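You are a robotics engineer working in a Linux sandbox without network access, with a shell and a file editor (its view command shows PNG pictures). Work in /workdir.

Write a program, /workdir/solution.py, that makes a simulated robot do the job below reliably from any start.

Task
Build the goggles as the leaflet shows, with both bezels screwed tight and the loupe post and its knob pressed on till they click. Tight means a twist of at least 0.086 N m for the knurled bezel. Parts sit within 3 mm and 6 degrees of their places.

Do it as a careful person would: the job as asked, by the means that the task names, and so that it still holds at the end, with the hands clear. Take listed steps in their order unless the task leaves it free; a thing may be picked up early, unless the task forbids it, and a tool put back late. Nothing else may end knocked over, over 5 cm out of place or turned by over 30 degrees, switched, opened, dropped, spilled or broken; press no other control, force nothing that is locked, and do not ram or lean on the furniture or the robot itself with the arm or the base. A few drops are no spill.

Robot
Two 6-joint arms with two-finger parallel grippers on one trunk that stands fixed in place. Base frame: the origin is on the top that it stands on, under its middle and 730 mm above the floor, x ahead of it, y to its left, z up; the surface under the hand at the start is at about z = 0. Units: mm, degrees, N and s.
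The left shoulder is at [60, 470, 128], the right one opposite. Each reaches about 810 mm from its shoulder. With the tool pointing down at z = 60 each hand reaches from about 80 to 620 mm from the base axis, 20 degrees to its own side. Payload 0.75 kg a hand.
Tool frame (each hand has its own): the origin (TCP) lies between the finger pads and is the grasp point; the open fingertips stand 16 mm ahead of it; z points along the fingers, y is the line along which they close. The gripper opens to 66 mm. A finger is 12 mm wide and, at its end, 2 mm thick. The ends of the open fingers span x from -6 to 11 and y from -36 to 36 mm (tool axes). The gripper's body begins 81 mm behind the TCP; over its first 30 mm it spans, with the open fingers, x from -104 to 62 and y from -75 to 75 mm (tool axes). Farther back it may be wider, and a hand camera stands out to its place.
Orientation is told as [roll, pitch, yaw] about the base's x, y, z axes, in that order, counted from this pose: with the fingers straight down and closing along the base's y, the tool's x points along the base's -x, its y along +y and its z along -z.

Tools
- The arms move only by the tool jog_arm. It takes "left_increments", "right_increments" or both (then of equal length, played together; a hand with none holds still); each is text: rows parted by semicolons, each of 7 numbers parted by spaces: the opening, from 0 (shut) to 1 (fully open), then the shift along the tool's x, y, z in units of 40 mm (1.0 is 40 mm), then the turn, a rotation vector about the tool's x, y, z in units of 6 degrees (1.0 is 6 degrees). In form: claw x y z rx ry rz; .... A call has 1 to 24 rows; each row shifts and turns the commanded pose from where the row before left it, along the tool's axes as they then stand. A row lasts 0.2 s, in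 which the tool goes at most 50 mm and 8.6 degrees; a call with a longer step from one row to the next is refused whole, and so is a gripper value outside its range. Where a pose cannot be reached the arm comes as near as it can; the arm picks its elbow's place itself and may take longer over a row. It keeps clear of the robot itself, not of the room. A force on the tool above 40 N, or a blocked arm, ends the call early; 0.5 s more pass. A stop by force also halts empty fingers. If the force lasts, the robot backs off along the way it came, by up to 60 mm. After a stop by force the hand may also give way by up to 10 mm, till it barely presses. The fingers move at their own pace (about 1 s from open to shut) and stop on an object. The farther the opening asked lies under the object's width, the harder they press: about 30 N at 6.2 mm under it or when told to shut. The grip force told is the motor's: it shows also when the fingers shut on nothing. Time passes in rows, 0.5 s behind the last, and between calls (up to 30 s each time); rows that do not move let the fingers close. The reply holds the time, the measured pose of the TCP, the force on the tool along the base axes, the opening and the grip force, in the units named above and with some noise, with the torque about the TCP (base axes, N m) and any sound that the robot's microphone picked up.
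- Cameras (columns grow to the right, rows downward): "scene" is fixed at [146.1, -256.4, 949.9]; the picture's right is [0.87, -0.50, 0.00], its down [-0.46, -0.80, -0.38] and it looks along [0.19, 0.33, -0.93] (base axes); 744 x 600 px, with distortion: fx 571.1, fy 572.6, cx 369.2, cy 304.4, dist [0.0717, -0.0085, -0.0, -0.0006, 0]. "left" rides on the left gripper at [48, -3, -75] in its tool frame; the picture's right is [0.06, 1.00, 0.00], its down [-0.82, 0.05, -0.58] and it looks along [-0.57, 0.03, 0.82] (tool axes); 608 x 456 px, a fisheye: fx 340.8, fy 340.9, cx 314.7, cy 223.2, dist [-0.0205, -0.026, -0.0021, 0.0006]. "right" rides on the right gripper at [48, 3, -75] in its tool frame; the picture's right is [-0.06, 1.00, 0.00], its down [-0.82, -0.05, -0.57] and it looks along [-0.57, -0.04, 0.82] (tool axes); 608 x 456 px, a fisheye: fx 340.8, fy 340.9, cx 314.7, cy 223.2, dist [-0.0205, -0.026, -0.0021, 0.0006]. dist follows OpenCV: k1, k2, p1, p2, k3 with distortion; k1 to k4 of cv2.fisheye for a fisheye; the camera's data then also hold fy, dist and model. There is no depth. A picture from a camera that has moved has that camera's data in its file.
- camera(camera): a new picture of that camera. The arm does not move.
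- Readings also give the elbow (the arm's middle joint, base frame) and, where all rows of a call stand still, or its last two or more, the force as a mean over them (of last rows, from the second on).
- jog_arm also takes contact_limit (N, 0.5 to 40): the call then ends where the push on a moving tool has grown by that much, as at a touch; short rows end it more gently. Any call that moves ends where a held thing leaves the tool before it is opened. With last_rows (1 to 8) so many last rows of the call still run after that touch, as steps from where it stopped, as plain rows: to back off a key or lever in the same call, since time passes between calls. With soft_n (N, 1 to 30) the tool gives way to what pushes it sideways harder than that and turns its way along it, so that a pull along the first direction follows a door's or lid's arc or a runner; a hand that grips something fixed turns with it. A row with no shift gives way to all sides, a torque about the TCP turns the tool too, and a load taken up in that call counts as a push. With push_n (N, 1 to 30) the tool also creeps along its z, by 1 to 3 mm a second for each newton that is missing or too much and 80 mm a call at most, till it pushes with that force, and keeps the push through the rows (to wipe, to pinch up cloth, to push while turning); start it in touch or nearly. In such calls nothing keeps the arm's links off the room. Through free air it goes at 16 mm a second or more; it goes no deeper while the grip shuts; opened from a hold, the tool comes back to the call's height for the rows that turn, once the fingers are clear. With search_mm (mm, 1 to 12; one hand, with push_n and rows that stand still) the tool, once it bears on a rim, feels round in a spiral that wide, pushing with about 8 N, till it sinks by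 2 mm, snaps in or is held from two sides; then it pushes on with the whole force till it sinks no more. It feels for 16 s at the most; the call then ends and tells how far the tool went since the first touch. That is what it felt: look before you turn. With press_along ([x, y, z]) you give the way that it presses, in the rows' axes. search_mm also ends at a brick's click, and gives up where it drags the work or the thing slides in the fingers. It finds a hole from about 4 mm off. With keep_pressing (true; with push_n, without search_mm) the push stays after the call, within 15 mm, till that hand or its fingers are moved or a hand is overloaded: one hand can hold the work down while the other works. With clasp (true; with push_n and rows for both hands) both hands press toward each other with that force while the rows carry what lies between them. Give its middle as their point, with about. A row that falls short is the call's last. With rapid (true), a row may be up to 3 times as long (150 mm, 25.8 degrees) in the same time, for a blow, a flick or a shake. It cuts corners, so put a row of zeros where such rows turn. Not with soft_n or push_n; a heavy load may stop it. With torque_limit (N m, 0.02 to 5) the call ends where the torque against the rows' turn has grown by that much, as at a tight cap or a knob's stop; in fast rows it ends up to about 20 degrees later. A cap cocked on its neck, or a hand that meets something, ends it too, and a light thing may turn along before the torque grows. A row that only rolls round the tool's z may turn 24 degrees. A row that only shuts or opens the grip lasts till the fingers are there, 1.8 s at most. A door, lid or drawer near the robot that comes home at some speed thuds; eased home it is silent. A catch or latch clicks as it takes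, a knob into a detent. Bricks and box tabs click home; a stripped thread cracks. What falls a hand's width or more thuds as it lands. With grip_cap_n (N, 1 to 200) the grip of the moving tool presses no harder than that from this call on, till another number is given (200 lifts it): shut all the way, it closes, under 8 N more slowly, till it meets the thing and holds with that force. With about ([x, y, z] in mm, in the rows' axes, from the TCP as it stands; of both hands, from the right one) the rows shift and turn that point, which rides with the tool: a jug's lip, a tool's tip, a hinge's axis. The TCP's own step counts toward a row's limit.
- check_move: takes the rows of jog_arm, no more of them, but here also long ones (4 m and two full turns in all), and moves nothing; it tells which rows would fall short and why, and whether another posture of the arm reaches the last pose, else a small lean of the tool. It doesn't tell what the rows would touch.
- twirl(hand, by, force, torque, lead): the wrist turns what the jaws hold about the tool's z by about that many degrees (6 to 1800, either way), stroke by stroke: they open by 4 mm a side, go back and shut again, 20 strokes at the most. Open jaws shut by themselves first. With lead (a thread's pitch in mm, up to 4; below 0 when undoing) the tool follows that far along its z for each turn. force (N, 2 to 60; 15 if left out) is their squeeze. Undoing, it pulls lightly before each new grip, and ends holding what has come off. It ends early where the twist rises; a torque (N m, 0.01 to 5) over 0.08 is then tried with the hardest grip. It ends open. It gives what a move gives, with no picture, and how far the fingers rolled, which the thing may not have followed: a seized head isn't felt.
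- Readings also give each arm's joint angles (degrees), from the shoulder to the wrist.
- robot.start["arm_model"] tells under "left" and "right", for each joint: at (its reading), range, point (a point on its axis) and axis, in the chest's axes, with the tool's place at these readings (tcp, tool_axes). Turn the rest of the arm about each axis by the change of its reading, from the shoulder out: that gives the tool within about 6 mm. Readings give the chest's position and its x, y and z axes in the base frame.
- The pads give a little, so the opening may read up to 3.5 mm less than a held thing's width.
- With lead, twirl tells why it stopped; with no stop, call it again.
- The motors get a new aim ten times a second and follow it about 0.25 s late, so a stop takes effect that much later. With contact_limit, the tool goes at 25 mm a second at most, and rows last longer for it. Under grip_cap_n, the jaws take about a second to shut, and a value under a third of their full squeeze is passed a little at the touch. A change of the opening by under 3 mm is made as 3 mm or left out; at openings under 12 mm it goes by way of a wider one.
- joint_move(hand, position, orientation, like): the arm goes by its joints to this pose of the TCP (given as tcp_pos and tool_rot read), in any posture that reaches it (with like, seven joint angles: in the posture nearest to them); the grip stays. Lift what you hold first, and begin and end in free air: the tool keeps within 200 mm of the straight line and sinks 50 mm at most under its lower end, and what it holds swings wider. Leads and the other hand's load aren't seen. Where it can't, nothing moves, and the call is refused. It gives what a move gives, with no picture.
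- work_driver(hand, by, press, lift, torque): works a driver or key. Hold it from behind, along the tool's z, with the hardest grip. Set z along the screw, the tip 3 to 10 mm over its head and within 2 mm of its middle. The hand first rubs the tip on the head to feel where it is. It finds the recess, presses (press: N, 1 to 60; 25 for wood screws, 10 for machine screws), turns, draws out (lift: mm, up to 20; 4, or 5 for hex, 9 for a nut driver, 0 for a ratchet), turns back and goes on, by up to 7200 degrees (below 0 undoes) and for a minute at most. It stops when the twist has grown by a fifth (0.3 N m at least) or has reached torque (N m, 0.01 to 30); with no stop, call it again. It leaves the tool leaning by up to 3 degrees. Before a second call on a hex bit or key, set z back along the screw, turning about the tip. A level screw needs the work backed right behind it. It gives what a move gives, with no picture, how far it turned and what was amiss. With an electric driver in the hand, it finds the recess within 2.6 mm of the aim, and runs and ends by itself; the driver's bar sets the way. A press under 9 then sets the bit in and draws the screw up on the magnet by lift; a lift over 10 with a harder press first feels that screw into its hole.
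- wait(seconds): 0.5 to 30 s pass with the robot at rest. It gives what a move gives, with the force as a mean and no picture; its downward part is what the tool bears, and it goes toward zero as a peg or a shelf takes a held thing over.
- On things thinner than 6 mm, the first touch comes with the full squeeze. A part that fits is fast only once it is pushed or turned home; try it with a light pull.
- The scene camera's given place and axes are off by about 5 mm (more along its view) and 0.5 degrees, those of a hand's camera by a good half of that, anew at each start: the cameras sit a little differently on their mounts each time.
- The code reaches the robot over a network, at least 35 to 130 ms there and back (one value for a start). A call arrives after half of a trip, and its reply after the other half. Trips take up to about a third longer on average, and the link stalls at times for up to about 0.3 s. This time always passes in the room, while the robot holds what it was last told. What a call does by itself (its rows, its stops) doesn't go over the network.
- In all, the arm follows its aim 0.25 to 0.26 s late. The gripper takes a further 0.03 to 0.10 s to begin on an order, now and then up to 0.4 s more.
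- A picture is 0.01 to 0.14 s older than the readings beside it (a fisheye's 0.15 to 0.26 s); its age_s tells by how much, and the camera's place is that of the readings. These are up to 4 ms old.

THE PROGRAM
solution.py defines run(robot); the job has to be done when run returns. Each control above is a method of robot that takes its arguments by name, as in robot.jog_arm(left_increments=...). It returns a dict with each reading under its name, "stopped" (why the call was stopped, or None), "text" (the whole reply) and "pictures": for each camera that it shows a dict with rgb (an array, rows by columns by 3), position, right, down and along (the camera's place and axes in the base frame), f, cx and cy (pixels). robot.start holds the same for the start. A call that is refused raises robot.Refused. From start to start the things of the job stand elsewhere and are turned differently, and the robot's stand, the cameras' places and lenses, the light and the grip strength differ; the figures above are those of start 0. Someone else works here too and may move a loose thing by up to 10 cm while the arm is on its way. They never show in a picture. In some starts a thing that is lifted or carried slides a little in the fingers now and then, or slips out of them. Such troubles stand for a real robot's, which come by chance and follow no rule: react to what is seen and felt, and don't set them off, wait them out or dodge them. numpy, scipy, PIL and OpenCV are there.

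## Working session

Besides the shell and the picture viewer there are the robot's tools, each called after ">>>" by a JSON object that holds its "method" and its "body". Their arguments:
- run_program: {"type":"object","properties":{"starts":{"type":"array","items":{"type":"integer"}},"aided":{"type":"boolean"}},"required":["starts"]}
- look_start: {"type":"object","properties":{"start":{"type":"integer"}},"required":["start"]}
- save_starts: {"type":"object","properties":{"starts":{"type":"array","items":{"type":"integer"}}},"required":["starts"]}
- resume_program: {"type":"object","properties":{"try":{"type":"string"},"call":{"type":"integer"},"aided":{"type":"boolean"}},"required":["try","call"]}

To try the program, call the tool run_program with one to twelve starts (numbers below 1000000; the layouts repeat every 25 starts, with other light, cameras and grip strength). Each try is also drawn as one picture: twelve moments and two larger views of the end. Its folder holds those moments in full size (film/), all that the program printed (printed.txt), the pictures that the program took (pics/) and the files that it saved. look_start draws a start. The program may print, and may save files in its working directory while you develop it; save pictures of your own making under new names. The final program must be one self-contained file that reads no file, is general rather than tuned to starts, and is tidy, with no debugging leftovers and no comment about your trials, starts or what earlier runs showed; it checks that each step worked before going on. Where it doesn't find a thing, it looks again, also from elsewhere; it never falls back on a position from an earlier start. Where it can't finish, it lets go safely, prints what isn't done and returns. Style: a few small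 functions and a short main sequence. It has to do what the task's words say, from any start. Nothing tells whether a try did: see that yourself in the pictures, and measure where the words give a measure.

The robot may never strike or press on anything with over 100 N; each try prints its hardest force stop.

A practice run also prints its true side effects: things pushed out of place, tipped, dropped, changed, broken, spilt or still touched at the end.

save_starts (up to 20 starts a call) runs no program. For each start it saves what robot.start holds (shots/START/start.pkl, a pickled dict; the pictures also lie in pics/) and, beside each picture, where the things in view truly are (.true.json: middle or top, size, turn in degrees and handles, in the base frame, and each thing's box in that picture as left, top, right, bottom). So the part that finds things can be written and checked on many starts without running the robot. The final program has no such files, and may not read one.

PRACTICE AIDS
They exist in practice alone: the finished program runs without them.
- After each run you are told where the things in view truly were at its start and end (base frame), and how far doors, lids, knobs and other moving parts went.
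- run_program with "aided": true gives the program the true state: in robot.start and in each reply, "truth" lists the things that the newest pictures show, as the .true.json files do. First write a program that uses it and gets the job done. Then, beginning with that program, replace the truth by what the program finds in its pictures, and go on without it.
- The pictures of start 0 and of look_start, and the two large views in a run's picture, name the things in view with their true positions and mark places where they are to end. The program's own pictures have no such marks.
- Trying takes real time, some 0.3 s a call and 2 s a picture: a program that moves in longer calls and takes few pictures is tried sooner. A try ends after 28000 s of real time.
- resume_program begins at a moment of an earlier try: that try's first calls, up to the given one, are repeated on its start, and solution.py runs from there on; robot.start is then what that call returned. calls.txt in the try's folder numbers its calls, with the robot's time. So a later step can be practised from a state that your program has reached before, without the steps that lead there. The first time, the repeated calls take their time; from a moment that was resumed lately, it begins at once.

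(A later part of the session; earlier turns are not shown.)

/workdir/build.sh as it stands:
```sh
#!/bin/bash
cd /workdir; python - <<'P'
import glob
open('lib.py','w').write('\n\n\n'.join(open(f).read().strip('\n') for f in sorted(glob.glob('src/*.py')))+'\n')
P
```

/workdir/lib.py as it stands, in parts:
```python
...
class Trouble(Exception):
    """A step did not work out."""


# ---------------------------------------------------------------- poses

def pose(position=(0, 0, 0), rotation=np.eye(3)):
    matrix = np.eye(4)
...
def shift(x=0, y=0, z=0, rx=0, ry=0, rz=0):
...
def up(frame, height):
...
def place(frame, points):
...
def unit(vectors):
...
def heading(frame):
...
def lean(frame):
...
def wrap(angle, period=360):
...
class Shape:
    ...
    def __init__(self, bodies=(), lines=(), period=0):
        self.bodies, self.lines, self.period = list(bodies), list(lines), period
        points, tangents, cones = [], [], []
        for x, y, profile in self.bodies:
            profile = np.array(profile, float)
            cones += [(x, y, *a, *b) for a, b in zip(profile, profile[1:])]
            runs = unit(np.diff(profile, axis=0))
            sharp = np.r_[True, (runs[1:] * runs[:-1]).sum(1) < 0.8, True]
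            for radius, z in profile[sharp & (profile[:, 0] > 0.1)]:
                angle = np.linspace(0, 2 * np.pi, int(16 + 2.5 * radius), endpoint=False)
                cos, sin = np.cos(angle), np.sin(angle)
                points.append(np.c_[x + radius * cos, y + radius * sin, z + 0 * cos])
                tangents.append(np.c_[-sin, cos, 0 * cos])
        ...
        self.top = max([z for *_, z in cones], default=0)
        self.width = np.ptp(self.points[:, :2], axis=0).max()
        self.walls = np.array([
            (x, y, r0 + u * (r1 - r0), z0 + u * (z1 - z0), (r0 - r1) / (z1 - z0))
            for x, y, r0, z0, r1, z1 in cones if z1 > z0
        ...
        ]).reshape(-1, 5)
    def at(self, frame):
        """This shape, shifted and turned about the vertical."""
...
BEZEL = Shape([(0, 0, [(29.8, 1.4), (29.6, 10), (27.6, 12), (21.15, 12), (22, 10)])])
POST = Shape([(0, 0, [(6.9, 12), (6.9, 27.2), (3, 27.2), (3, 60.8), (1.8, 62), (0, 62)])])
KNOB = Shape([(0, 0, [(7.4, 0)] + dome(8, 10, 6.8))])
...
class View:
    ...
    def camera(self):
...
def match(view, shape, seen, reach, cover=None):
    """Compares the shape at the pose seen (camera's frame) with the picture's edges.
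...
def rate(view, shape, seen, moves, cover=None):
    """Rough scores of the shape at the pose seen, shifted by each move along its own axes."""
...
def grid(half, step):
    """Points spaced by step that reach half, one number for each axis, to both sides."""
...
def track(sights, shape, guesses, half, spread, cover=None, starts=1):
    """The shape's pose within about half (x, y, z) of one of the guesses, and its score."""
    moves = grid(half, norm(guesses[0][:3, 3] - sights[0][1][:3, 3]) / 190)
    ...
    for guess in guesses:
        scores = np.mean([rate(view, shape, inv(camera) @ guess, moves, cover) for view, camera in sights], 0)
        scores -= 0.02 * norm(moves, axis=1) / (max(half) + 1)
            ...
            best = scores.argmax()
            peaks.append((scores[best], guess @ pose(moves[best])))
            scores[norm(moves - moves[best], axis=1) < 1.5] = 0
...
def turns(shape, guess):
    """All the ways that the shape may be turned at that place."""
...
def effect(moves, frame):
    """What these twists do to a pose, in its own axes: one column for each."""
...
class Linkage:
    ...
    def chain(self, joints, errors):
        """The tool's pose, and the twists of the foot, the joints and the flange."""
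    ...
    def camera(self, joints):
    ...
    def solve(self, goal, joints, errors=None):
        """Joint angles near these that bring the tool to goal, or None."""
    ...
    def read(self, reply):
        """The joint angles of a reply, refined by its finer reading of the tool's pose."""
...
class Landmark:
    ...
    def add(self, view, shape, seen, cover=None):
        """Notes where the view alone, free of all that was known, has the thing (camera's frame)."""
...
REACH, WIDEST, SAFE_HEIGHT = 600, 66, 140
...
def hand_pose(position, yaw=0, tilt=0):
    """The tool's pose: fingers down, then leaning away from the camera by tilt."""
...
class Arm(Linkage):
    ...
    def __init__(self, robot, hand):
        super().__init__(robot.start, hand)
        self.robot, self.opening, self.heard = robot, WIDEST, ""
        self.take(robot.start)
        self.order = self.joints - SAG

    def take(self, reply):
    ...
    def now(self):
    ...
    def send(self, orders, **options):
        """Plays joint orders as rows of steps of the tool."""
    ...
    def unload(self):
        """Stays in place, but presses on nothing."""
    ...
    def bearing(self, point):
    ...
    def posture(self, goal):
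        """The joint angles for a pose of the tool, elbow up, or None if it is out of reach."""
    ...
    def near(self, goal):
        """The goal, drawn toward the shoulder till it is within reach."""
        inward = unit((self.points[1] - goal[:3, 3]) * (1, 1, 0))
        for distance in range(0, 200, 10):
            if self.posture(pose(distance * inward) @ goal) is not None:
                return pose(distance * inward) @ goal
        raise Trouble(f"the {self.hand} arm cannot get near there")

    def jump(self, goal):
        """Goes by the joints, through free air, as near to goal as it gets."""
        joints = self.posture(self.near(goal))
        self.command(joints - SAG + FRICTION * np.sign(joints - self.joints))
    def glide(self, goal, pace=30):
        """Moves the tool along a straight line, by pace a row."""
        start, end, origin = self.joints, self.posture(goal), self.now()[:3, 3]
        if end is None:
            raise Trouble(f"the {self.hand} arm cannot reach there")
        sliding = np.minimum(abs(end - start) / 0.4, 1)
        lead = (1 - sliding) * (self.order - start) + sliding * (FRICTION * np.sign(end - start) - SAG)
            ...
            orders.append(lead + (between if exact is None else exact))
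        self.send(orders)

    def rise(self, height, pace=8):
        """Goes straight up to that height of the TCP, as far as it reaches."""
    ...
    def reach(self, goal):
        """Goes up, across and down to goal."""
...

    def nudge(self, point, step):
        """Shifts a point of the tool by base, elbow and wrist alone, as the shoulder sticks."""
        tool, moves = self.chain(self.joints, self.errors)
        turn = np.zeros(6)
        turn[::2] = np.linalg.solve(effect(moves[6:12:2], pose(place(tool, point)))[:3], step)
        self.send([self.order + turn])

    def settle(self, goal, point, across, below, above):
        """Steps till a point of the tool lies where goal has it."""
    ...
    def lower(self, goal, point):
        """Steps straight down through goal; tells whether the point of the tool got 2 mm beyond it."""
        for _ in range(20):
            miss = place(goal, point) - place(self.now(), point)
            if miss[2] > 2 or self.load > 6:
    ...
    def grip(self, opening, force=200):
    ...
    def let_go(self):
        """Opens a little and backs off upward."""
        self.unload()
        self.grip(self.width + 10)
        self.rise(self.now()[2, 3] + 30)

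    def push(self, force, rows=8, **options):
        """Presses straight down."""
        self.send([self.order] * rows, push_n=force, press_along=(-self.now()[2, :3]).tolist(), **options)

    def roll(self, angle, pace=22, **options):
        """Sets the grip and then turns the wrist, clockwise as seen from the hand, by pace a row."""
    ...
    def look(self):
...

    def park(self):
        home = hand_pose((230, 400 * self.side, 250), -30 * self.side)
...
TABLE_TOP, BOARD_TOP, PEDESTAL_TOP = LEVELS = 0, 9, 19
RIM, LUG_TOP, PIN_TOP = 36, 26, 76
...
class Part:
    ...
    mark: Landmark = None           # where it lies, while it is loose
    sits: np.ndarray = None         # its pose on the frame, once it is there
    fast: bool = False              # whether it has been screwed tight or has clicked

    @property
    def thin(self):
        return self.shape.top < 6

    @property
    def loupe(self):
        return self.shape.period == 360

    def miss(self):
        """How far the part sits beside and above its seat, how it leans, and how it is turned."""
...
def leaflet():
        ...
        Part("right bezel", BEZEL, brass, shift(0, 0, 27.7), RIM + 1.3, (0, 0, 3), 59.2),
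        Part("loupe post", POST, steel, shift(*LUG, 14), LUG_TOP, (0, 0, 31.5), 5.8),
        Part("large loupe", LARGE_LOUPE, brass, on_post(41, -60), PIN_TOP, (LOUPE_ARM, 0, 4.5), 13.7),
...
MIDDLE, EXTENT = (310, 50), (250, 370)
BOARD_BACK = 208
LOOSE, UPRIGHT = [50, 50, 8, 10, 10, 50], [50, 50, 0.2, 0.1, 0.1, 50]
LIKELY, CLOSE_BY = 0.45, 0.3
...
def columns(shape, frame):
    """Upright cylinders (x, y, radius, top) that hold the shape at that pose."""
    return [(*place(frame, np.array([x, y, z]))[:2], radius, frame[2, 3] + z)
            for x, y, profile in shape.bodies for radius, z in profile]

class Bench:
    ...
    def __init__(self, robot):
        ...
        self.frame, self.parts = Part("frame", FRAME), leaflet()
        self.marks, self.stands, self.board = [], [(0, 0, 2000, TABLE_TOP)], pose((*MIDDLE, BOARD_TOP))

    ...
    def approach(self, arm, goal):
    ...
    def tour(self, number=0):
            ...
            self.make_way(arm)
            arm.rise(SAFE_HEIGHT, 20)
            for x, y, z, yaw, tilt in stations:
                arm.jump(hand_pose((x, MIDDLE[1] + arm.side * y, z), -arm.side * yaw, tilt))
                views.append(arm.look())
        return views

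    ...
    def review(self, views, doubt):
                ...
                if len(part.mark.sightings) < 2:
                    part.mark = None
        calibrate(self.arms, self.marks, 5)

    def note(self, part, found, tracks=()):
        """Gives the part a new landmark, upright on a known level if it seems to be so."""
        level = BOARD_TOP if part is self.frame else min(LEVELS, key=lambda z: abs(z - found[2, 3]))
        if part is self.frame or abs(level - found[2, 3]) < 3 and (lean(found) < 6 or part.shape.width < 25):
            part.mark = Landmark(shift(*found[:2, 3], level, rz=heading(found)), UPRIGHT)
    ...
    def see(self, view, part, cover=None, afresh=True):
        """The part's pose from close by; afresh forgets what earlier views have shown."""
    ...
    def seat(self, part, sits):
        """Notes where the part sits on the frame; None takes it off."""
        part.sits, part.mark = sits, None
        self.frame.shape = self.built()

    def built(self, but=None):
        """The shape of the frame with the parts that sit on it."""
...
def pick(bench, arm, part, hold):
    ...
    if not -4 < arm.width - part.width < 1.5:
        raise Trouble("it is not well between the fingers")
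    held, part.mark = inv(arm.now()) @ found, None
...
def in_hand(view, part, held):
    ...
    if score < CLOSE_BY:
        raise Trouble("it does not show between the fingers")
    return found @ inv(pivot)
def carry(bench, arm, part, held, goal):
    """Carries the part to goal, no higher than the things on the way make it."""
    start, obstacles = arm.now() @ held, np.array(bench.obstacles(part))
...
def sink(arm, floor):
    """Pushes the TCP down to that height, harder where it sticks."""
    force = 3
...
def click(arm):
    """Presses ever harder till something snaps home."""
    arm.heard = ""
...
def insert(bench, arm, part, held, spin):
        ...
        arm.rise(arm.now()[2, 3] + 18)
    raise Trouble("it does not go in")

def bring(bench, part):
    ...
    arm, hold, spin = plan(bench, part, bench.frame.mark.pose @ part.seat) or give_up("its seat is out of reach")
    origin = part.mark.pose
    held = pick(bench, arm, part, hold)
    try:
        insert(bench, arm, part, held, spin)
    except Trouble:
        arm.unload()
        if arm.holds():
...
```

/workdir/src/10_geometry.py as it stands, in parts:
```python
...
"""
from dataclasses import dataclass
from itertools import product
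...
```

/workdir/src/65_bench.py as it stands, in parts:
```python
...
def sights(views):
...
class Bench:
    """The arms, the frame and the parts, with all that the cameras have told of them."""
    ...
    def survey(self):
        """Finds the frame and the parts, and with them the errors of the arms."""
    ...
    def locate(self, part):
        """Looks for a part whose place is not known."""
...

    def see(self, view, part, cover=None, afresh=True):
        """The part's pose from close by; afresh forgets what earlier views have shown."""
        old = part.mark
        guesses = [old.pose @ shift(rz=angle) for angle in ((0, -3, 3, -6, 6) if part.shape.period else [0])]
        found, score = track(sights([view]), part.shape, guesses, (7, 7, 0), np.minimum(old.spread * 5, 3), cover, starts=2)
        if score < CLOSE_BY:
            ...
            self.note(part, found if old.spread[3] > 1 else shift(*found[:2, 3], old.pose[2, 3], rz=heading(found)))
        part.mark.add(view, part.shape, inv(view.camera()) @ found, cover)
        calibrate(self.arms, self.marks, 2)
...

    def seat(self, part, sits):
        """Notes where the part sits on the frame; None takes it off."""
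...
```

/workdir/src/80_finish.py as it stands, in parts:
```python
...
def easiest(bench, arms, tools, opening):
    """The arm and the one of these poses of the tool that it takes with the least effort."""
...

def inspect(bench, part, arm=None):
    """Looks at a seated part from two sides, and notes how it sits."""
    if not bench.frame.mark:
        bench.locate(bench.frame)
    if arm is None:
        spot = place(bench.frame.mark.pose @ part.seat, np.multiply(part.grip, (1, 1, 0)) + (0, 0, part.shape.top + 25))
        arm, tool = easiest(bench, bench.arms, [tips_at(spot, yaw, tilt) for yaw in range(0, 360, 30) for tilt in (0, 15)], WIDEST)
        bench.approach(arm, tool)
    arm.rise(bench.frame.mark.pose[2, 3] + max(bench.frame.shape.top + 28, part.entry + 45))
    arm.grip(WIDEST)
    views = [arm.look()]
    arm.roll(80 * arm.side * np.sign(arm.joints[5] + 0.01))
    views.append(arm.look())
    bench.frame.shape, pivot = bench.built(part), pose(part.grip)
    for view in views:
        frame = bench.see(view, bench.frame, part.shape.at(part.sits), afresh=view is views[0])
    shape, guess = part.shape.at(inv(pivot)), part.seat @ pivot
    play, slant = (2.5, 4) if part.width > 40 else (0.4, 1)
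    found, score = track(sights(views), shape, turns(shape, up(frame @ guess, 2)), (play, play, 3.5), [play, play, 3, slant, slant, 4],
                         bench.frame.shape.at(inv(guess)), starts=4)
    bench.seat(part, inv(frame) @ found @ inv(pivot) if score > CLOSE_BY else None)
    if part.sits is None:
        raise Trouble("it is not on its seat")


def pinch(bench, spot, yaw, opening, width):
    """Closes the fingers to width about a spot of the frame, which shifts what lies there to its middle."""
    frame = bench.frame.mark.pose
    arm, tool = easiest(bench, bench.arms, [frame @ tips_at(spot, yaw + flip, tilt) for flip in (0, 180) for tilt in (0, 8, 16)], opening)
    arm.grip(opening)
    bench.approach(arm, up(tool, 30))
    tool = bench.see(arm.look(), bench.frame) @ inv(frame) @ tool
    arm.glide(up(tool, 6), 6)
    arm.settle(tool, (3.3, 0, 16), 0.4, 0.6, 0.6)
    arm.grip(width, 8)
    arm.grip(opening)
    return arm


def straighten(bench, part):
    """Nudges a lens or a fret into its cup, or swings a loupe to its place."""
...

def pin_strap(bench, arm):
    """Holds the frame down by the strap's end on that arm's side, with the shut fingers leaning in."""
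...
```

```bash
cd /workdir; cp -r src src_035; cp lib.py good3.py
python - <<'P'
import re
def sub(f,a,b,n=1):
    s=open('src/'+f).read(); assert s.count(a)>=1,(f,a); open('src/'+f,'w').write(s.replace(a,b) if n==0 else s.replace(a,b,n))
sub('10_geometry.py','''    """A step did not work out."""
''','''    """A step did not work out."""


def give_up(reason):
    raise Trouble(reason)
''')
# vision: moves in the sights' axes
sub('30_vision.py','''"""The shape's pose within about half (x, y, z) of one of the guesses, and its score."""''','''"""The shape's pose within about half (the sights' x, y, z) of one of the guesses, and its score."""''')
sub('30_vision.py','''scores = np.mean([rate(view, shape, inv(camera) @ guess, moves, cover) for view, camera in sights], 0)''','''scores = np.mean([rate(view, shape, inv(camera) @ guess, moves @ guess[:3, :3], cover) for view, camera in sights], 0)''')
sub('30_vision.py','guess @ pose(moves[best])','pose(moves[best]) @ guess')
# arm
sub('50_arm.py','''        self.robot, self.opening, self.heard = robot, WIDEST, ""
''','''        self.robot, self.opening, self.heard = robot, WIDEST, ""
        self.held = None            # the pose, in the tool's frame, of the part last taken
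''')
sub('50_arm.py','''        """The goal, drawn toward the shoulder till it is within reach."""
        inward = unit((self.points[1] - goal[:3, 3]) * (1, 1, 0))
        for distance in range(0, 200, 10):
            if self.posture(pose(distance * inward) @ goal) is not None:
                return pose(distance * inward) @ goal
        raise Trouble(f"the {self.hand} arm cannot get near there")
''','''        """The goal, drawn toward the shoulder till it is within reach, if that helps."""
        inward = unit((self.points[1] - goal[:3, 3]) * (1, 1, 0))
        drawn = (pose(distance * inward) @ goal for distance in range(0, 200, 10))
        return next((tool for tool in drawn if self.posture(tool) is not None), goal)

    def joints_for(self, goal):
        joints = self.posture(goal)
        return give_up(f"the {self.hand} arm cannot reach there") if joints is None else joints
''')
sub('50_arm.py','joints = self.posture(self.near(goal))','joints = self.joints_for(self.near(goal))')
sub('50_arm.py','''        """Moves the tool along a straight line, by pace a row."""
        start, end, origin = self.joints, self.posture(goal), self.now()[:3, 3]
        if end is None:
            raise Trouble(f"the {self.hand} arm cannot reach there")
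''','''        """Moves the tool along a straight line, by pace a row; going down, it waits till it has stopped."""
        start, end, origin = self.joints, self.joints_for(goal), self.now()[:3, 3]
''')
sub('50_arm.py','        self.send(orders)\n','        self.send(orders + orders[-1:] * (3 if goal[2, 3] < origin[2] else 0))\n')
sub('50_arm.py','for _ in range(20):\n            miss','for _ in range(40):\n            miss')
sub('50_arm.py','''        """Opens a little and backs off upward."""
        self.unload()
''','''        """Opens a little and backs off upward."""
''')
sub('50_arm.py','''    def push(self, force, rows=8, **options):
        """Presses straight down."""
        self.send([self.order] * rows, push_n=force, press_along=(-self.now()[2, :3]).tolist(), **options)
''','''    def push(self, force, rows=8, **options):
        """Presses straight down."""
        self.send([self.order] * rows, push_n=force, press_along=(-self.now()[2, :3]).tolist(), **options)
''')
sub('50_arm.py','''    def park(self):''','''    def look_from(self, goals):
        """A view from near each of these poses of the tool that is within reach."""
        self.rise(SAFE_HEIGHT, 20)
        views = []
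        for goal in map(self.near, goals):
            if self.posture(goal) is not None:
                self.jump(goal)
                views.append(self.look())
        return views

    def park(self):''')
# parts
sub('60_parts.py','(0, 0, 31.5), 5.8','(0, 0, 34), 5.8')
sub('60_parts.py','''    sits: np.ndarray = None         # its pose on the frame, once it is there
''','''    lost_at: np.ndarray = None      # where it was last known to be
    sits: np.ndarray = None         # its pose on the frame, once it is there
    checked: bool = False           # whether a picture has shown how it sits now
''')
sub('60_parts.py','''    def miss(self):''','''    @property
    def opening(self):
        return np.clip(self.width + 12, 24, WIDEST)

    def lose(self, frame):
        self.mark, self.lost_at = None, place(frame, self.shape.points).mean(0)

    def miss(self):''')
# bench
sub('65_bench.py','BOARD_BACK = 208','BOARD_FRONT, BOARD_BACK = -123, 208')
sub('65_bench.py','''    return [(*place(frame, np.array([x, y, z]))[:2], radius, frame[2, 3] + z)
            for x, y, profile in shape.bodies for radius, z in profile]''','''    rings = np.array([(*place(frame, (x, y, z)), radius) for x, y, profile in shape.bodies for radius, z in profile])
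    return list(np.c_[rings[:, :2], rings[:, 3], rings[:, 2] + rings[:, 3] * norm(frame[:2, 2])])''')
sub('65_bench.py','[], [(0, 0, 2000, TABLE_TOP)], pose','[], [], pose')
sub('65_bench.py','''            arm.rise(SAFE_HEIGHT, 20)
            for x, y, z, yaw, tilt in stations:
                arm.jump(hand_pose((x, MIDDLE[1] + arm.side * y, z), -arm.side * yaw, tilt))
                views.append(arm.look())
''','''            views += arm.look_from(hand_pose((x, MIDDLE[1] + arm.side * y, z), -arm.side * yaw, tilt)
                                   for x, y, z, yaw, tilt in stations)
''')
sub('65_bench.py','(lean(found) < 6 or part.shape.width < 25)','lean(found) < (6 if part.shape.width > 25 else 25)')
sub('65_bench.py','''            part.mark = None
            raise Trouble(f"the {part.name} is not where it was")''','''            part.lose(old.pose)
            raise Trouble(f"the {part.name} is not where it was")''')
sub('65_bench.py','''        part.sits, part.mark = sits, None
        self.frame.shape = self.built()
''','''        part.sits, part.mark, part.checked = sits, None, False
        self.frame.shape = self.built()

    def disturb_loupes(self):
        for part in self.parts:
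            part.checked = part.checked and not part.loupe

    def floor(self, points):
        """The height of the board, or else of the table, under each point."""
        return np.where(place(inv(self.board), points)[..., 0] > BOARD_FRONT, BOARD_TOP, TABLE_TOP)
''')
P
cat > src/70_plan.py <<'P'
# ---------------------------------------------------------------- choosing a grasp

LEAFLET_FOOT, LEAFLET_SLANT = 208, 0.7
EASY_TILTS, POST_TILTS, ALL_TILTS = (0, 7, 14, 20, 26), (-40, -45, -50), range(-180, 180, 10)


def room(points, obstacles):
    """The least distance from these points to upright cylinders; below 0 inside one."""
    x, y, radius, top = np.transpose(obstacles)[:, :, None]
    beside, above = np.hypot(points[:, 0] - x, points[:, 1] - y) - radius, points[:, 2] - top
    return np.where((beside > 0) & (above > 0), np.hypot(beside, above), np.maximum(beside, above)).min()


def hand_points(opening):
    """Points on the fingers and on the underside of the gripper's body."""
    fingers = [(x, side * (opening / 2 + y), 16 - h) for h in (0, 4, 8, 14, 22, 32, 45, 60) for side in (1, -1)
               for x in np.linspace(-1.7 - 0.35 * h, 8.9 + 0.18 * h, 4) for y in (0, 2 + 0.43 * h)]
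    return np.vstack([fingers, grid((83, 75, 0), 16.5) * (1.08, 1.15, 1) + (-21, 0, -81)])


def tips_at(point, yaw, tilt=0, pad=None):
    """The tool's pose that has the finger tips at point, pad along its x: near their lower corner if they lean."""
    pad = 3.3 + 0.13 * tilt if pad is None else pad
    return up(hand_pose(point, yaw, tilt) @ shift(-pad, 0, -16), 0.025 * tilt)


def grasp(part, yaw, tilt):
    """The tool's pose in the part's frame; the fingers always close across the part's axis."""
    if tilt in EASY_TILTS:
        return tips_at(part.grip, yaw, tilt, 0.5 if part.shape is BEZEL else None)
    return up(hand_pose(part.grip, yaw, tilt) @ shift(-3.6, 0, -13.5), min(2, part.shape.top / 3))


def effort(bench, arm, tool, hand, obstacles):
    """How awkward a pose of the tool is: leaning, stretched, twisted or close to other things."""
    if lean(tool) < 120 or abs(tool[2, 1]) > 0.35:
        return np.inf
    points = place(tool, hand)
    sunk = (bench.floor(points) - points[:, 2]).max()
    clear = sunk < 1.5 and (place(inv(bench.board), points) @ (1, 0, -LEAFLET_SLANT)).max() < LEAFLET_FOOT
    joints = arm.posture(up(tool, 45)) if clear and arm.posture(tool) is not None else None
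    if joints is None:
        return np.inf
    strains = [(180 - lean(tool)) / 17, joints[5] / 80, (40 - joints[2]) / 10 * (joints[2] < 40), max(0, 2 * sunk),
               max(0, 6 - room(points, obstacles)) / 1.1, max(0, 1.5 - arm.agility(joints)) / 0.2]
    return np.square(strains).sum()


def plan(bench, part, tilts, goals):
    """The easiest way to take the part and set it at one of the goals: the arm, its grasp and that goal."""
    obstacles, hand, known = bench.obstacles(part), hand_points(part.opening), {}

    def cost(arm, tool):
        key = arm, np.rint(tool * (100, 100, 100, 0.3)).astype(int).tobytes()
        if key not in known:
            known[key] = effort(bench, arm, tool, hand, obstacles)
        return known[key]

    holds = [grasp(part, yaw, tilt) for yaw in range(0, 360, 12) for tilt in tilts
             if tilt in EASY_TILTS or not part.loupe or abs(wrap(yaw, 180)) < 40]
    takes = [(cost(arm, part.mark.pose @ hold), arm, hold) for arm in bench.arms for hold in holds]
    least, way = np.inf, None
    for taking, arm, hold in sorted(takes, key=lambda take: take[0]):
        for goal in goals if taking < least else ():
            total = taking + cost(arm, goal @ hold)
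            if total < least:
                least, way = total, (arm, hold, goal)
    return way


def plan_to_seat(bench, part):
    tilts = (0,) if part.shape is BEZEL else POST_TILTS if part.shape is POST and lean(part.mark.pose) > 45 else EASY_TILTS
    seat = up(bench.frame.mark.pose @ part.seat, part.depth + 2 if part.thin else 0)
    return plan(bench, part, tilts, [seat @ shift(rz=spin) for spin in range(0, 360, int(part.shape.period) or 12)])


def grounded(shape, frame, level):
    """The pose, shifted up or down till the shape rests on that level."""
    return up(frame, level - place(frame, shape.points)[:, 2].min())


def plan_to_rest(bench, part):
    """A way to lay the part on a clear place that both arms reach, as nearly upright as one grasp gets it.

    The post cannot stand, so it is laid with its top toward the right arm's shoulder.
    """
    obstacles = bench.obstacles(part, stands=False)
    spots = [place(bench.board, (x, y, 0)) for x in (-85, 90) for y in (40, 0, 80, -40, 120)]
    spot = max(spots, key=lambda spot: min(room(spot[None], obstacles), 50))
    post, upright = part.shape is POST, lean(part.mark.pose) < 35
    headings = [bench.arms[1].bearing(spot) + 180] if post else range(0, 360, 24)
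    for slant in [90] if post else (0, 12, 24, 36, 50, 70, 80, 90):
        spins = [0] if slant == 0 else (0, 180) if part.loupe else range(0, 360, 12)
        goals = [grounded(part.shape, shift(*spot, rz=turn) @ shift(ry=slant) @ shift(rz=spin) @ pose(-part.shape.middle), BOARD_TOP)
                 for turn in headings for spin in spins]
        way = plan(bench, part, EASY_TILTS if upright and not post else ALL_TILTS, goals)
        if way:
            return way
    raise Trouble("it is out of reach")
P
cat > src/75_handle.py <<'P'
# ---------------------------------------------------------------- taking and placing a part

def pick(bench, arm, part, hold):
    """Takes the part and lifts it."""
    point = place(inv(hold), part.grip)
    over = place(part.mark.pose, part.shape.points)[:, 2].max() - place(part.mark.pose, part.grip)[2]
    arm.grip(part.opening)
    bench.approach(arm, up(part.mark.pose @ hold, over + 22))
    above = up(bench.see(arm.look(), part) @ hold, min(over, 14) + 4)
    arm.glide(up(above, 2), 12)
    arm.settle(above, point, 1, 2, 4)
    found = bench.see(arm.look(), part, afresh=False)
    if over > 6:
        arm.glide(up(found @ hold, 3), 5)
    arm.settle(found @ hold, point, 0.8, *((0.6, 0.8) if part.thin or lean(hold) < 150 else (1.5, 1.5)))
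    arm.grip(0)
    if not -4 < arm.width - part.width < 1.5:
        raise Trouble("it is not well between the fingers")
    arm.held, part.mark = inv(arm.now()) @ found, None
    arm.rise(arm.now()[2, 3] + 25, 6)
    in_hand(arm.look(), part)


def in_hand(view, part):
    """Finds how the part lies in the hand; between the pads it can only turn, slide and pivot."""
    closing = view.arm.held[1, :3]
    pivot = shift(*part.grip, rz=np.degrees(np.arctan2(-closing[0], closing[1])))
    guess = view.arm.held @ pivot
    guess[1, 3] = 0
    sight, shape = [(view, inv(guess) @ view.arm.mount)], part.shape.at(inv(pivot))
    turned = [shift(rz=angle) for angle in ((0, -3, 3, -6, 6, -9, 9) if shape.period else [0])]
    found, score = track(sight, shape, turned, (1, 0, 0), [1, 0.15, 0.05, 0.1, 0.1, 2 if shape.period else 0.1], starts=len(turned))
    pivoted = [shift(ry=angle) @ shift(rz=heading(found)) for angle in (0, -6, 6)]
    slid, better = track(sight, shape, pivoted, (3, 0, 3), [3, 0.15, 2, 0.5, 5, 4], starts=3)
    if better > score + 0.06:
        found, score = slid, better
    if score < CLOSE_BY:
        raise Trouble("it does not show between the fingers")
    view.arm.held = guess @ found @ inv(pivot)


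def carry(bench, arm, part, goal):
    """Carries the part to goal, no higher than the things on the way make it."""
    start, end, obstacles = arm.now(), goal @ inv(arm.held), np.array(bench.obstacles(part))
    steep = min(lean(start), lean(end)) < 145
    sweep = 170 if steep else norm((part.shape.points - part.grip)[:, :2], axis=1).max() + 30
    line = np.linspace(start[:2, 3], end[:2, 3], 40)
    near = norm(line[:, None] - obstacles[:, :2], axis=2).min(0) < obstacles[:, 2] + sweep
    hang = max(tool[2, 3] - place(tool @ arm.held, part.shape.points)[:, 2].min() for tool in (start, end))
    height = max(obstacles[near, 3].max(initial=BOARD_TOP) + 15 + max(hang, 45 * steep), start[2, 3], end[2, 3])
    arm.rise(height, 15)
    arm.glide(arm.near(up(end, height - end[2, 3])), 20)
    arm.glide(end, 12)


def put_down(bench, arm, part, goal):
    carry(bench, arm, part, up(goal, 20))
    in_hand(arm.look(), part)
    arm.glide(up(goal, 5) @ inv(arm.held), 6)
    arm.settle(up(goal, 1) @ inv(arm.held), place(arm.held, part.grip), 0.8, 1.5, 1)
    arm.let_go()
    if lean(goal) < 1:
        bench.note(part, goal)
    else:
        part.lose(goal)


def aim(bench, arm, part, entry):
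    """Holds the part just over its entry; gives the tool's pose at the entry."""
    carry(bench, arm, part, up(bench.frame.mark.pose @ entry, 18))
    view = arm.look()
    in_hand(view, part)
    cover = part.shape.at(inv(bench.frame.mark.pose) @ arm.now() @ arm.held)
    goal = bench.see(view, bench.frame, cover) @ entry @ inv(arm.held)
    arm.glide(up(goal, 8), 6)
    return goal


def sink(arm, floor):
    """Pushes the TCP down to that height, harder where it sticks."""
    force = 3
    while force < 10 and arm.now()[2, 3] > floor:
        before = arm.now()[2, 3]
        arm.push(force)
        force += 3 * (before - arm.now()[2, 3] < 2.5)


def click(arm):
    """Presses ever harder till something snaps home."""
    arm.heard = ""
    for force in range(6, 31, 3):
        arm.push(force)
        if "snap" in arm.heard or "click" in arm.heard:
            arm.push(force, 4)
            return True
    return False


def insert(bench, arm, part, seat):
    """Sets the part into its seat, feeling round if it misses; lenses and frets drop in from just over the rim."""
    for aside in 0.6 * np.array([(0, 0), (0, 0), (1, 0), (0, 1), (-1, 0), (0, -1), (0, 0), (0, 0)]):
        goal = aim(bench, arm, part, shift(*aside, part.depth) @ seat)
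        foot = place(arm.held, np.multiply(part.grip, (1, 1, 0)))
        if part.thin:
            return arm.settle(up(goal, 3), foot, 0.45, 1.2, 1.8)
        if arm.lower(goal, foot) or part.shape is KNOB:
            sink(arm, goal[2, 3] - part.depth + (2.5 if part.loupe else 4))
        entered = arm.now()[2, 3] < goal[2, 3] - 3.5
        part.fast = entered and part.shape is POST and lean(goal) > 150 and click(arm)
        arm.unload()
        if entered:
            return
        arm.rise(arm.now()[2, 3] + 18)
    raise Trouble("it does not go in")


def bring(bench, part):
    """Takes a loose part to its seat, or else to a place from which that is easier; gives the arm."""
    direct = plan_to_seat(bench, part)
    arm, hold, goal = direct or plan_to_rest(bench, part)
    origin, seat = part.mark.pose, part.seat @ shift(rz=heading(inv(bench.frame.mark.pose @ part.seat) @ goal))
    try:
        pick(bench, arm, part, hold)
        if direct:
            insert(bench, arm, part, seat)
            arm.let_go()
            bench.seat(part, seat)
        else:
            put_down(bench, arm, part, goal)
    except Trouble:
        if not part.mark and arm.opening == 0:
            part.lose(arm.now() @ arm.held)
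            arm.unload()
            if arm.holds():
                put_down(bench, arm, part, origin)
        raise
    return arm
P
python - <<'P'
def sub(f,a,b,n=1):
    s=open('/workdir/src/'+f).read(); assert s.count(a)>=1,(f,a); open('/workdir/src/'+f,'w').write(s.replace(a,b) if n==0 else s.replace(a,b,n))
sub('60_parts.py','''    @property
    def opening(self):''','''    @property
    def depth(self):
        return self.entry - self.seat[2, 3]

    @property
    def opening(self):''')
sub('20_shapes.py','''        self.width = np.ptp(self.points[:, :2], axis=0).max()
''','''        self.width = np.ptp(self.points[:, :2], axis=0).max()
        self.middle = (self.points.min(0) + self.points.max(0)) / 2
''')
sub('60_parts.py','place(frame, self.shape.points).mean(0)','place(frame, self.shape.middle)')
sub('50_arm.py','''    def nudge(self, point, step):
        """Shifts a point of the tool by base, elbow and wrist alone, as the shoulder sticks."""
        tool, moves = self.chain(self.joints, self.errors)
        turn = np.zeros(6)
        turn[::2] = np.linalg.solve(effect(moves[6:12:2], pose(place(tool, point)))[:3], step)
        self.send([self.order + turn])
''','''    def leverage(self, joints, point):
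        """How a degree of the base, the elbow and the wrist shifts a point of the tool."""
        tool, moves = self.chain(joints, self.errors)
        return effect(moves[6:12:2], pose(place(tool, point)))[:3]

    def agility(self, joints):
        """How far a degree of these joints shifts the finger tips in the hardest direction."""
        return norm(self.leverage(joints, (0, 0, 16)), -2)

    def nudge(self, point, step):
        """Shifts a point of the tool by base, elbow and wrist alone, as the shoulder sticks."""
        turn = np.zeros(6)
        turn[::2] = np.linalg.solve(self.leverage(self.joints, point), step)
        self.send([self.order + turn])
''')
P
sed -n 1,200p src/80_finish.py >/dev/null; grep -h "plan" runs/035*/log.txt | sed 's/  */ /g' | awk '{print $3,$4,$5,$6,$7,$NF}' | sort | uniq -c | sort -rn | head -30
```

```text
     23 left bezel ('left', 'tilt 0', 0s
     22 right bezel ('right', 'tilt 0', 0s
     21 loupe post ('right', 'tilt 7', 0s
     21 cross fret ('left', 'tilt 0', 1s
     17 large loupe ('left', 'tilt 7', 0s
     14 orange lens ('left', 'tilt 0', 1s
     11 small loupe ('left', 'tilt 7', 0s
      9 small loupe ('left', 'tilt 14', 0s
      8 small loupe None 0s  0s
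      8 knob ('right', 'tilt 0', 'yaws 0s
      7 green lens ('right', 'tilt 14', 3s
      7 green lens ('right', 'tilt 14', 2s
      7 cog fret ('right', 'tilt 14', 0s
      6 cog fret ('right', 'tilt 20', 1s
      5 knob ('left', 'tilt 7', 'yaws 0s
      5 cog fret ('right', 'tilt 14', 1s
      4 orange lens ('left', 'tilt 0', 3s
      4 orange lens ('left', 'tilt 0', 2s
      4 knob ('right', 'tilt 0', 'yaws 1s
      4 cog fret ('right', 'tilt 20', 0s
      3 small loupe ('right', 'tilt 0', 1s
      3 small loupe ('left', 'tilt 7', 1s
      3 orange lens ('left', 'tilt 0', 0s
      3 loupe post ('right', 'tilt 7', 1s
      3 large loupe ('left', 'tilt 7', 1s
      2 right bezel ('left', 'tilt 0', 0s
      2 large loupe ('left', 'tilt 14', 0s
      2 knob ('right', 'tilt 14', 'yaws 0s
      2 green lens ('right', 'tilt 20', 3s
      2 green lens ('right', 'tilt 20', 2s
```

```bash
cd /workdir; python - <<'P'
def sub(f,a,b,n=1):
    s=open('/workdir/src/'+f).read(); assert s.count(a)>=1,(f,a); open('/workdir/src/'+f,'w').write(s.replace(a,b) if n==0 else s.replace(a,b,n))
sub('70_plan.py','np.transpose(obstacles)[:, :, None]','np.reshape(obstacles, (-1, 4)).T[:, :, None]')
sub('70_plan.py','np.maximum(beside, above)).min()','np.maximum(beside, above)).min(initial=np.inf)')
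sub('75_handle.py','''    origin, seat = part.mark.pose, part.seat @ shift(rz=heading(inv(bench.frame.mark.pose @ part.seat) @ goal))
    try:
        pick(bench, arm, part, hold)
        if direct:
            insert(bench, arm, part, seat)
            arm.let_go()
            bench.seat(part, seat)
        else:''','''    origin = part.mark.pose
    try:
        pick(bench, arm, part, hold)
        if direct:
            insert(bench, arm, part, part.seat @ shift(rz=heading(inv(bench.frame.mark.pose @ part.seat) @ goal)))
        else:''')
sub('75_handle.py','''        if part.thin:
            return arm.settle(up(goal, 3), foot, 0.45, 1.2, 1.8)
        if arm.lower(goal, foot) or part.shape is KNOB:
            sink(arm, goal[2, 3] - part.depth + (2.5 if part.loupe else 4))
        entered = arm.now()[2, 3] < goal[2, 3] - 3.5
        part.fast = entered and part.shape is POST and lean(goal) > 150 and click(arm)
        arm.unload()
        if entered:
            return
        arm.rise(arm.now()[2, 3] + 18)
    raise Trouble("it does not go in")
''','''        if part.thin:
            arm.settle(up(goal, 3), foot, 0.45, 1.2, 1.8)
        if part.thin or enter(arm, part, goal, foot):
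            bench.seat(part, seat)
            return arm.let_go()
        arm.rise(arm.now()[2, 3] + 18)
    raise Trouble("it does not go in")
''')
sub('75_handle.py','''def insert(bench''','''def enter(arm, part, goal, foot):
    """Lowers the part through its entry and pushes it on; tells whether it went in."""
    if arm.lower(goal, foot) or part.shape is KNOB:
        sink(arm, goal[2, 3] - part.depth + (2.5 if part.loupe else 4))
    entered = arm.now()[2, 3] < goal[2, 3] - 3.5
    part.fast = entered and part.shape is POST and lean(goal) > 150 and click(arm)
    arm.unload()
    return entered


def insert(bench''')
s=open('/workdir/src/80_finish.py').read()
a=s.index('def inspect');b=s.index('def pin_strap')
s=s[:a]+'''def inspect(bench, part, arm=None):
    """Looks at a seated part from two sides, and notes how it sits."""
    if arm is None:
        spot = place(bench.frame.mark.pose @ part.seat, np.multiply(part.grip, (1, 1, 0)) + (0, 0, part.shape.top + 25))
        spot[2] = max(spot[2], bench.frame.mark.pose[2, 3] + bench.frame.shape.top + 12)
        arm, tool = easiest(bench, bench.arms, [tips_at(spot, yaw, tilt) for yaw in range(0, 360, 30) for tilt in (0, 15)], WIDEST)
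        bench.approach(arm, tool)
    arm.rise(bench.frame.mark.pose[2, 3] + max(bench.frame.shape.top + 28, part.entry + 45))
    arm.grip(WIDEST)
    views = [arm.look()]
    arm.roll(80 * arm.side * np.sign(arm.joints[5] + 0.01))
    views.append(arm.look())
    for view in views:
        frame = bench.see(view, bench.frame, part.shape.at(part.sits), afresh=view is views[0], shape=bench.built(part))
    found, score = seating(views, part, frame, bench.built(part))
    if score < CLOSE_BY:
        bench.seat(part, None)
        part.lose(frame @ part.seat)
        raise Trouble("it is not on its seat")
    bench.seat(part, found, checked=True)


def seating(views, part, frame, built):
    """The part's pose on the frame, and the score of that match."""
    pivot = pose(part.grip)
    shape, guess = part.shape.at(inv(pivot)), part.seat @ pivot
    play, slant = (2.5, 4) if part.width > 40 else (0.4, 1)
    spread, cover = [play, play, 3, slant, slant, 4], built.at(inv(guess))
    found, score = track(sights(views), shape, turns(shape, up(frame @ guess, 2)), (play, play, 3.5), spread, cover, starts=6)
    return inv(frame) @ found @ inv(pivot), score


def come_to(bench, tools, opening):
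    """Brings a hand to the easiest of these poses of the tool (frame's axes); gives the arm."""
    frame = bench.frame.mark.pose
    arm, tool = easiest(bench, bench.arms, [frame @ tool for tool in tools], opening)
    arm.grip(opening)
    bench.approach(arm, up(tool, 30))
    tool = bench.see(arm.look(), bench.frame) @ inv(frame) @ tool
    arm.glide(up(tool, 6), 6)
    arm.settle(tool, (3.3, 0, 16), 0.4, 0.6, 0.6)
    return arm


def pinch(bench, spot, yaw, opening, width):
    """Closes the fingers to width about a spot of the frame, which shifts what lies there to its middle."""
    arm = come_to(bench, [tips_at(spot, yaw + flip, tilt) for flip in (0, 180) for tilt in (0, 8, 16)], opening)
    arm.grip(width, 8)
    arm.grip(opening)
    return arm


def twist(bench, part, angle):
    """Turns a fret in its cup, with the finger tips resting on its rim."""
    spot = place(part.seat, (0, 0, part.shape.top + 2))
    arm = come_to(bench, [tips_at(spot, yaw, 0, 0.5) for yaw in range(0, 360, 30)], 40)
    arm.push(3)
    arm.roll(angle, 1, push_n=3)
    arm.unload()
    return arm


def straighten(bench, part):
    """Nudges a lens or a fret into its cup, and turns a fret or a loupe to its place."""
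    for _ in range(4):
        beside, height, slant, turn = part.miss()
        if part.thin and (slant > 3.5 or height > 1.8 or beside > 1.1):
            x, y = (part.sits[:2, 3] - part.seat[:2, 3]) - 10 * part.sits[:2, 2]
            arm = pinch(bench, (*part.seat[:2, 3], RIM + 1.5), np.degrees(np.arctan2(y, x)) + 90, 60, part.width - 1)
        elif abs(turn) < 2.5:
            return
        elif part.thin:
            arm = twist(bench, part, turn)
        else:
            bench.disturb_loupes()
            ring = 2 * part.shape.bodies[0][2][0][0]
            arm = pinch(bench, place(part.seat, (0, 0, 1.8)), heading(part.seat), WIDEST, ring - 1)
        inspect(bench, part, arm)


'''+s[b:]
s=s.replace('''    arm.grip(0)
    part.fast = click(arm)
''','''    arm.grip(0)
    bench.disturb_loupes()
    part.fast = click(arm)
''')
open('/workdir/src/80_finish.py','w').write(s)
sub('65_bench.py','''    def see(self, view, part, cover=None, afresh=True):''','''    def see(self, view, part, cover=None, afresh=True, shape=None):''')
sub('65_bench.py','''        old = part.mark
''','''        old, shape = part.mark, shape or part.shape
''')
sub('65_bench.py','''((0, -3, 3, -6, 6) if part.shape.period else [0])]
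        found, score = track(sights([view]), part.shape, guesses, (7, 7, 0), np.minimum(old.spread * 5, 3), cover, starts=2)''','''((0, -3, 3, -6, 6) if shape.period else [0])]
        found, score = track(sights([view]), shape, guesses, (7, 7, 0), np.minimum(old.spread * 5, 3), cover, starts=4)''')
sub('65_bench.py','part.mark.add(view, part.shape, inv(view.camera()) @ found, cover)','part.mark.add(view, shape, inv(view.camera()) @ found, cover)')
sub('65_bench.py','''    def seat(self, part, sits):''','''    def seat(self, part, sits, checked=False):''')
sub('65_bench.py','= sits, None, False','= sits, None, checked')
sub('75_handle.py','''    origin = part.mark.pose
''','''    origin = part.mark.pose
    bench.disturb_loupes()
''')
P
cat > src/90_main.py <<'P'
# ---------------------------------------------------------------- the job

ATTEMPTS = 12


def done(part):
    if not part.checked:
        return False
    beside, height, slant, turn = part.miss()
    if part.loupe:
        return height < 2.8 and abs(turn) < 3.5
    if part.thin:
        return beside < 1.5 and height < 2.5 and slant < 4 and abs(turn) < 4
    return part.fast and beside < 2.5 and height < 2.8


def install(bench, part):
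    """Takes the part on from where it stands: finds it, seats it, looks at it and fastens it."""
    if not bench.frame.mark:
        bench.locate(bench.frame)
    if part.sits is None and not part.mark:
        bench.locate(part)
    arm = bring(bench, part) if part.sits is None else None
    if part.sits is not None:
        inspect(bench, part, arm)
        if part.thin or part.loupe:
            straighten(bench, part)
        elif not part.fast:
            (tighten if part.shape is BEZEL else press)(bench, part)


def clear_hands(bench, park=False):
    for arm in bench.arms:
        try:
            arm.unload()
            arm.let_go()
            if park:
                arm.park()
        except Trouble as trouble:
            print(f"{arm.hand} hand: {trouble}")


def build(bench):
    """Works on the first part that is not done, till all are or one has used up its attempts."""
    attempts = Counter()
    while part := next((part for part in bench.parts if not done(part)), None):
        attempts[part] += 1
        if attempts[part] > ATTEMPTS:
            raise Trouble(f"the {part.name} cannot be fitted")
        try:
            install(bench, part)
        except Trouble as trouble:
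            print(f"{part.name}: {trouble}")
            clear_hands(bench)


def run(robot):
    bench = Bench(robot)
    try:
        bench.survey()
        build(bench)
    except Trouble as trouble:
        print(trouble)
    clear_hands(bench, park=True)
    missing = [part.name for part in bench.parts if not done(part)]
    print("Not done: " + ", ".join(missing) if missing else "The goggles are built.")
P
sed -i 's/^from dataclasses import dataclass/from collections import Counter\nfrom dataclasses import dataclass/' src/10_geometry.py
./build.sh; cat ih.py; grep -h "INSPECT.*loupe" runs/03[45]*/log.txt | sed 's/  */ /g' | cut -c1-70 | awk '{print $3,$4,$5,$6,$7,$8,$9,$10}' | head -70
```

```text
from dev import *
def load(run):
    R,P=pickle.load(open('runs/%s/rec.pkl'%run,'rb'));M=pickle.load(open('runs/%s/moves.pkl'%run,'rb'))
    B,_=pickle.load(open(sorted(glob.glob('runs/%s/state*.pkl'%run))[-1],'rb'));A={a.hand:a for a in B.arms};off=max(P)-max(i+1 for i,m in enumerate(M) if m[0]=='camera')
    def view(r):
        a=A[r['hand']];return View({**P[r['n']],'rgb':cv2.imdecode(P[r['n']]['rgb'],1)},a,a.read(M[r['n']-2-off][2]),r['width'])
    return R,M,A,view,off
def picks(run):
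    R,M,A,view,off=load(run);parts={p.name:p for p in leaflet()};out=[]
    for i,r in enumerate(R):
        if r['kind']=='held':
            if R[i-1]['kind']=='see' and R[i-1]['name']==r['name']:
                n=max(k for k in range(R[i-1]['n'],r['n']) if 'grip_cap_n' in M[k-1-off][1]);a=A[r['hand']]
                out.append((parts[r['name']],view(R[i-1]),R[i-1]['seen'],a.read(M[n-1-off][2]),[]))
            v=view(r);v.n=r['n'];out[-1][4].append(v)
    return out
if __name__=='__main__':
  for run in sys.argv[2:]:
    for part,v0,seen,j,V in picks(run):
        if sys.argv[1] not in part.name+'.': continue
        F,s=fit(sights([v0]),part.shape,v0.camera()@seen,[3,3,.05,.05,.05,.3]);held=inv(v0.arm.tool(j))@F
        closing=held[1,:3];pivot=shift(*part.grip,rz=np.degrees(np.arctan2(-closing[0],closing[1])));guess=held@pivot;y=guess[1,3];guess[1,3]=0;sh=part.shape.at(inv(pivot))
        print(run,part.name,'see %.2f'%s,'y %.2f'%y,guess[:3,3])
        for v in V:
            S=[(v,v.arm.mount)]
            a,sa=track(S,sh,[guess],(1,0,0),[1,.15,.05,.1,.1,4 if part.shape.period else .1])
            b,sb=track(S,sh,[guess@shift(ry=x) for x in (0,-6,6)],(3,0,3),[3,.15,2,.5,5,4],starts=3)
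            print('   ',v.n,'%.2f %.2f'%(sa,sb),gap(guess,a)[[0,1,5]],gap(guess,b))
loupe post 0.61 [0.11 1.52 0.3 0. ]
large loupe 0.67 [0.32 2.51 3.32 0.28] [
small loupe 0.76 [0.08 2.73 3.52 0.36] [
large loupe 0.67 [ 0.26 1.82 1.21 -0.36]
small loupe 0.77 [0.17 2.87 1.46 0.33] [
loupe post 0.67 [0.4 1.12 0.45 0. ]
large loupe 0.73 [ 0.29 2.82 3.28 -0.54]
small loupe 0.73 [ 0.24 2.98 3.84 -0.59]
large loupe 0.68 [ 0.17 2.87 2.06 -0.72]
small loupe 0.73 [ 0.34 2.76 1.64 -0.14]
loupe post 0.59 [0.63 0.79 0.36 0. ]
large loupe 0.73 [ 0.26 2. 3.19 -0.52]
small loupe 0.71 [0.38 1.8 2.38 2.28] [-0.28
large loupe 0.73 [ 0.39 1.3 2.19 -0.35]
small loupe 0.74 [0.2 1.32 0.65 2.64] [-0.19
loupe post 0.65 [0.36 0.51 0.57 0. ]
large loupe 0.61 [ 0.38 1.2 3.49 -0.28]
small loupe 0.78 [0.31 1.51 2.81 0.51] [-0.27
large loupe 0.65 [ 0.25 2.22 2.15 -2.73]
large loupe 0.68 [ 0.16 1.88 2. -0.07]
small loupe 0.72 [ 0.61 2.16 1.48 -0.25]
loupe post 0.63 [0.4 0.62 0.4 0. ]
large loupe 0.69 [ 0.33 1.59 2.92 -3.6
large loupe 0.75 [0.17 1.58 2.4 0.16] [
small loupe 0.66 [ 0.12 1.53 2.49 -0.8
large loupe 0.7 [ 0.65 2.06 3.04 -1.
small loupe 0.73 [ 0.38 1.29 1.51 -1.01]
loupe post 0.61 [0.59 1.2 0.17 0. ]
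large loupe 0.75 [ 0.44 2.54 3. -0.71]
small loupe 0.63 [0.29 2.42 2.51 0.41] [-0.13
large loupe 0.59 [ 0.56 1.88 1.79 -1.45]
small loupe 0.65 [0.15 2.88 1.72 0.64] [-0.05
loupe post 0.56 [0.32 1.09 0.08 0. ]
large loupe 0.81 [ 0.07 2.06 2.77 -0.04]
small loupe 0.73 [0.25 3.03 3.46 1.64] [-0.12
large loupe 0.69 [ 0.33 2.8 2.8 -1.05]
small loupe 0.72 [0.29 1.8 1.15 1.34] [-0.22
loupe post 0.64 [0.81 1.39 0.07 0. ]
loupe post 0.6 [0.18 0.39 0.24 0. ]
large loupe 0.75 [ 0.07 1.25 2.7 -0.29]
small loupe 0.73 [0.17 2.49 2.18 0.71] [-0.04
large loupe 0.66 [ 0.12 1.58 2.64 -1.12]
small loupe 0.75 [0.18 1.92 1.8 0.63] [-0.18
loupe post 0.63 [0.23 1.08 0.32 0. ]
large loupe 0.76 [0.21 2.27 3.2 0.28] [-0.03
small loupe 0.74 [ 0.2 2.26 2.18 -0.04]
large loupe 0.72 [ 0.19 2.46 2.37 -0.88]
small loupe 0.77 [0.19 1.77 0.99 0.32] [-0.18
loupe post 0.56 [0.5 0.78 0.15 0. ]
large loupe 0.59 [ 0.49 2.46 4.25 -0.26]
small loupe 0.63 [0.11 3.03 3.71 2.23] [-0.05
large loupe 0.56 [ 0.58 1.76 2.06 -1.39]
small loupe 0.56 [0.47 0.99 2.29 2.47] [-0.34
loupe post 0.62 [ 0.7 -0.18 0.15 0.
large loupe 0.7 [ 0.56 1.82 3.76 -0.34]
small loupe 0.71 [ 0.36 2.36 3.81 -1.27]
large loupe 0.72 [ 0.38 -0.25 1.38 -2.51]
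large loupe 0.64 [0.31 1.37 1.77 0.95] [-0.04
small loupe 0.67 [0.47 1.79 2.23 2.67] [-0.38
small loupe 0.74 [0.42 1.76 2.4 0.81] [-0.33
loupe post 0.6 [0.31 1.15 0.32 0. ]
large loupe 0.78 [0.1 2.86 3.3 0.81] [
small loupe 0.78 [0.23 2.91 3.34 0.89] [
large loupe 0.67 [ 0.29 -1.51 1.62 0.38]
small loupe 0.7 [0.71 2.38 1.64 0.72] [
loupe post 0.6 [0.28 0.61 0.22 0. ]
large loupe 0.72 [0.38 2.55 3.38 0.36] [-0.33
small loupe 0.76 [ 0.39 2.14 2.46 -0.02]
large loupe 0.68 [ 0.41 2.61 2.89 -0.94]
small loupe 0.65 [ 0.38 2.36 1.43 -0.53]
```

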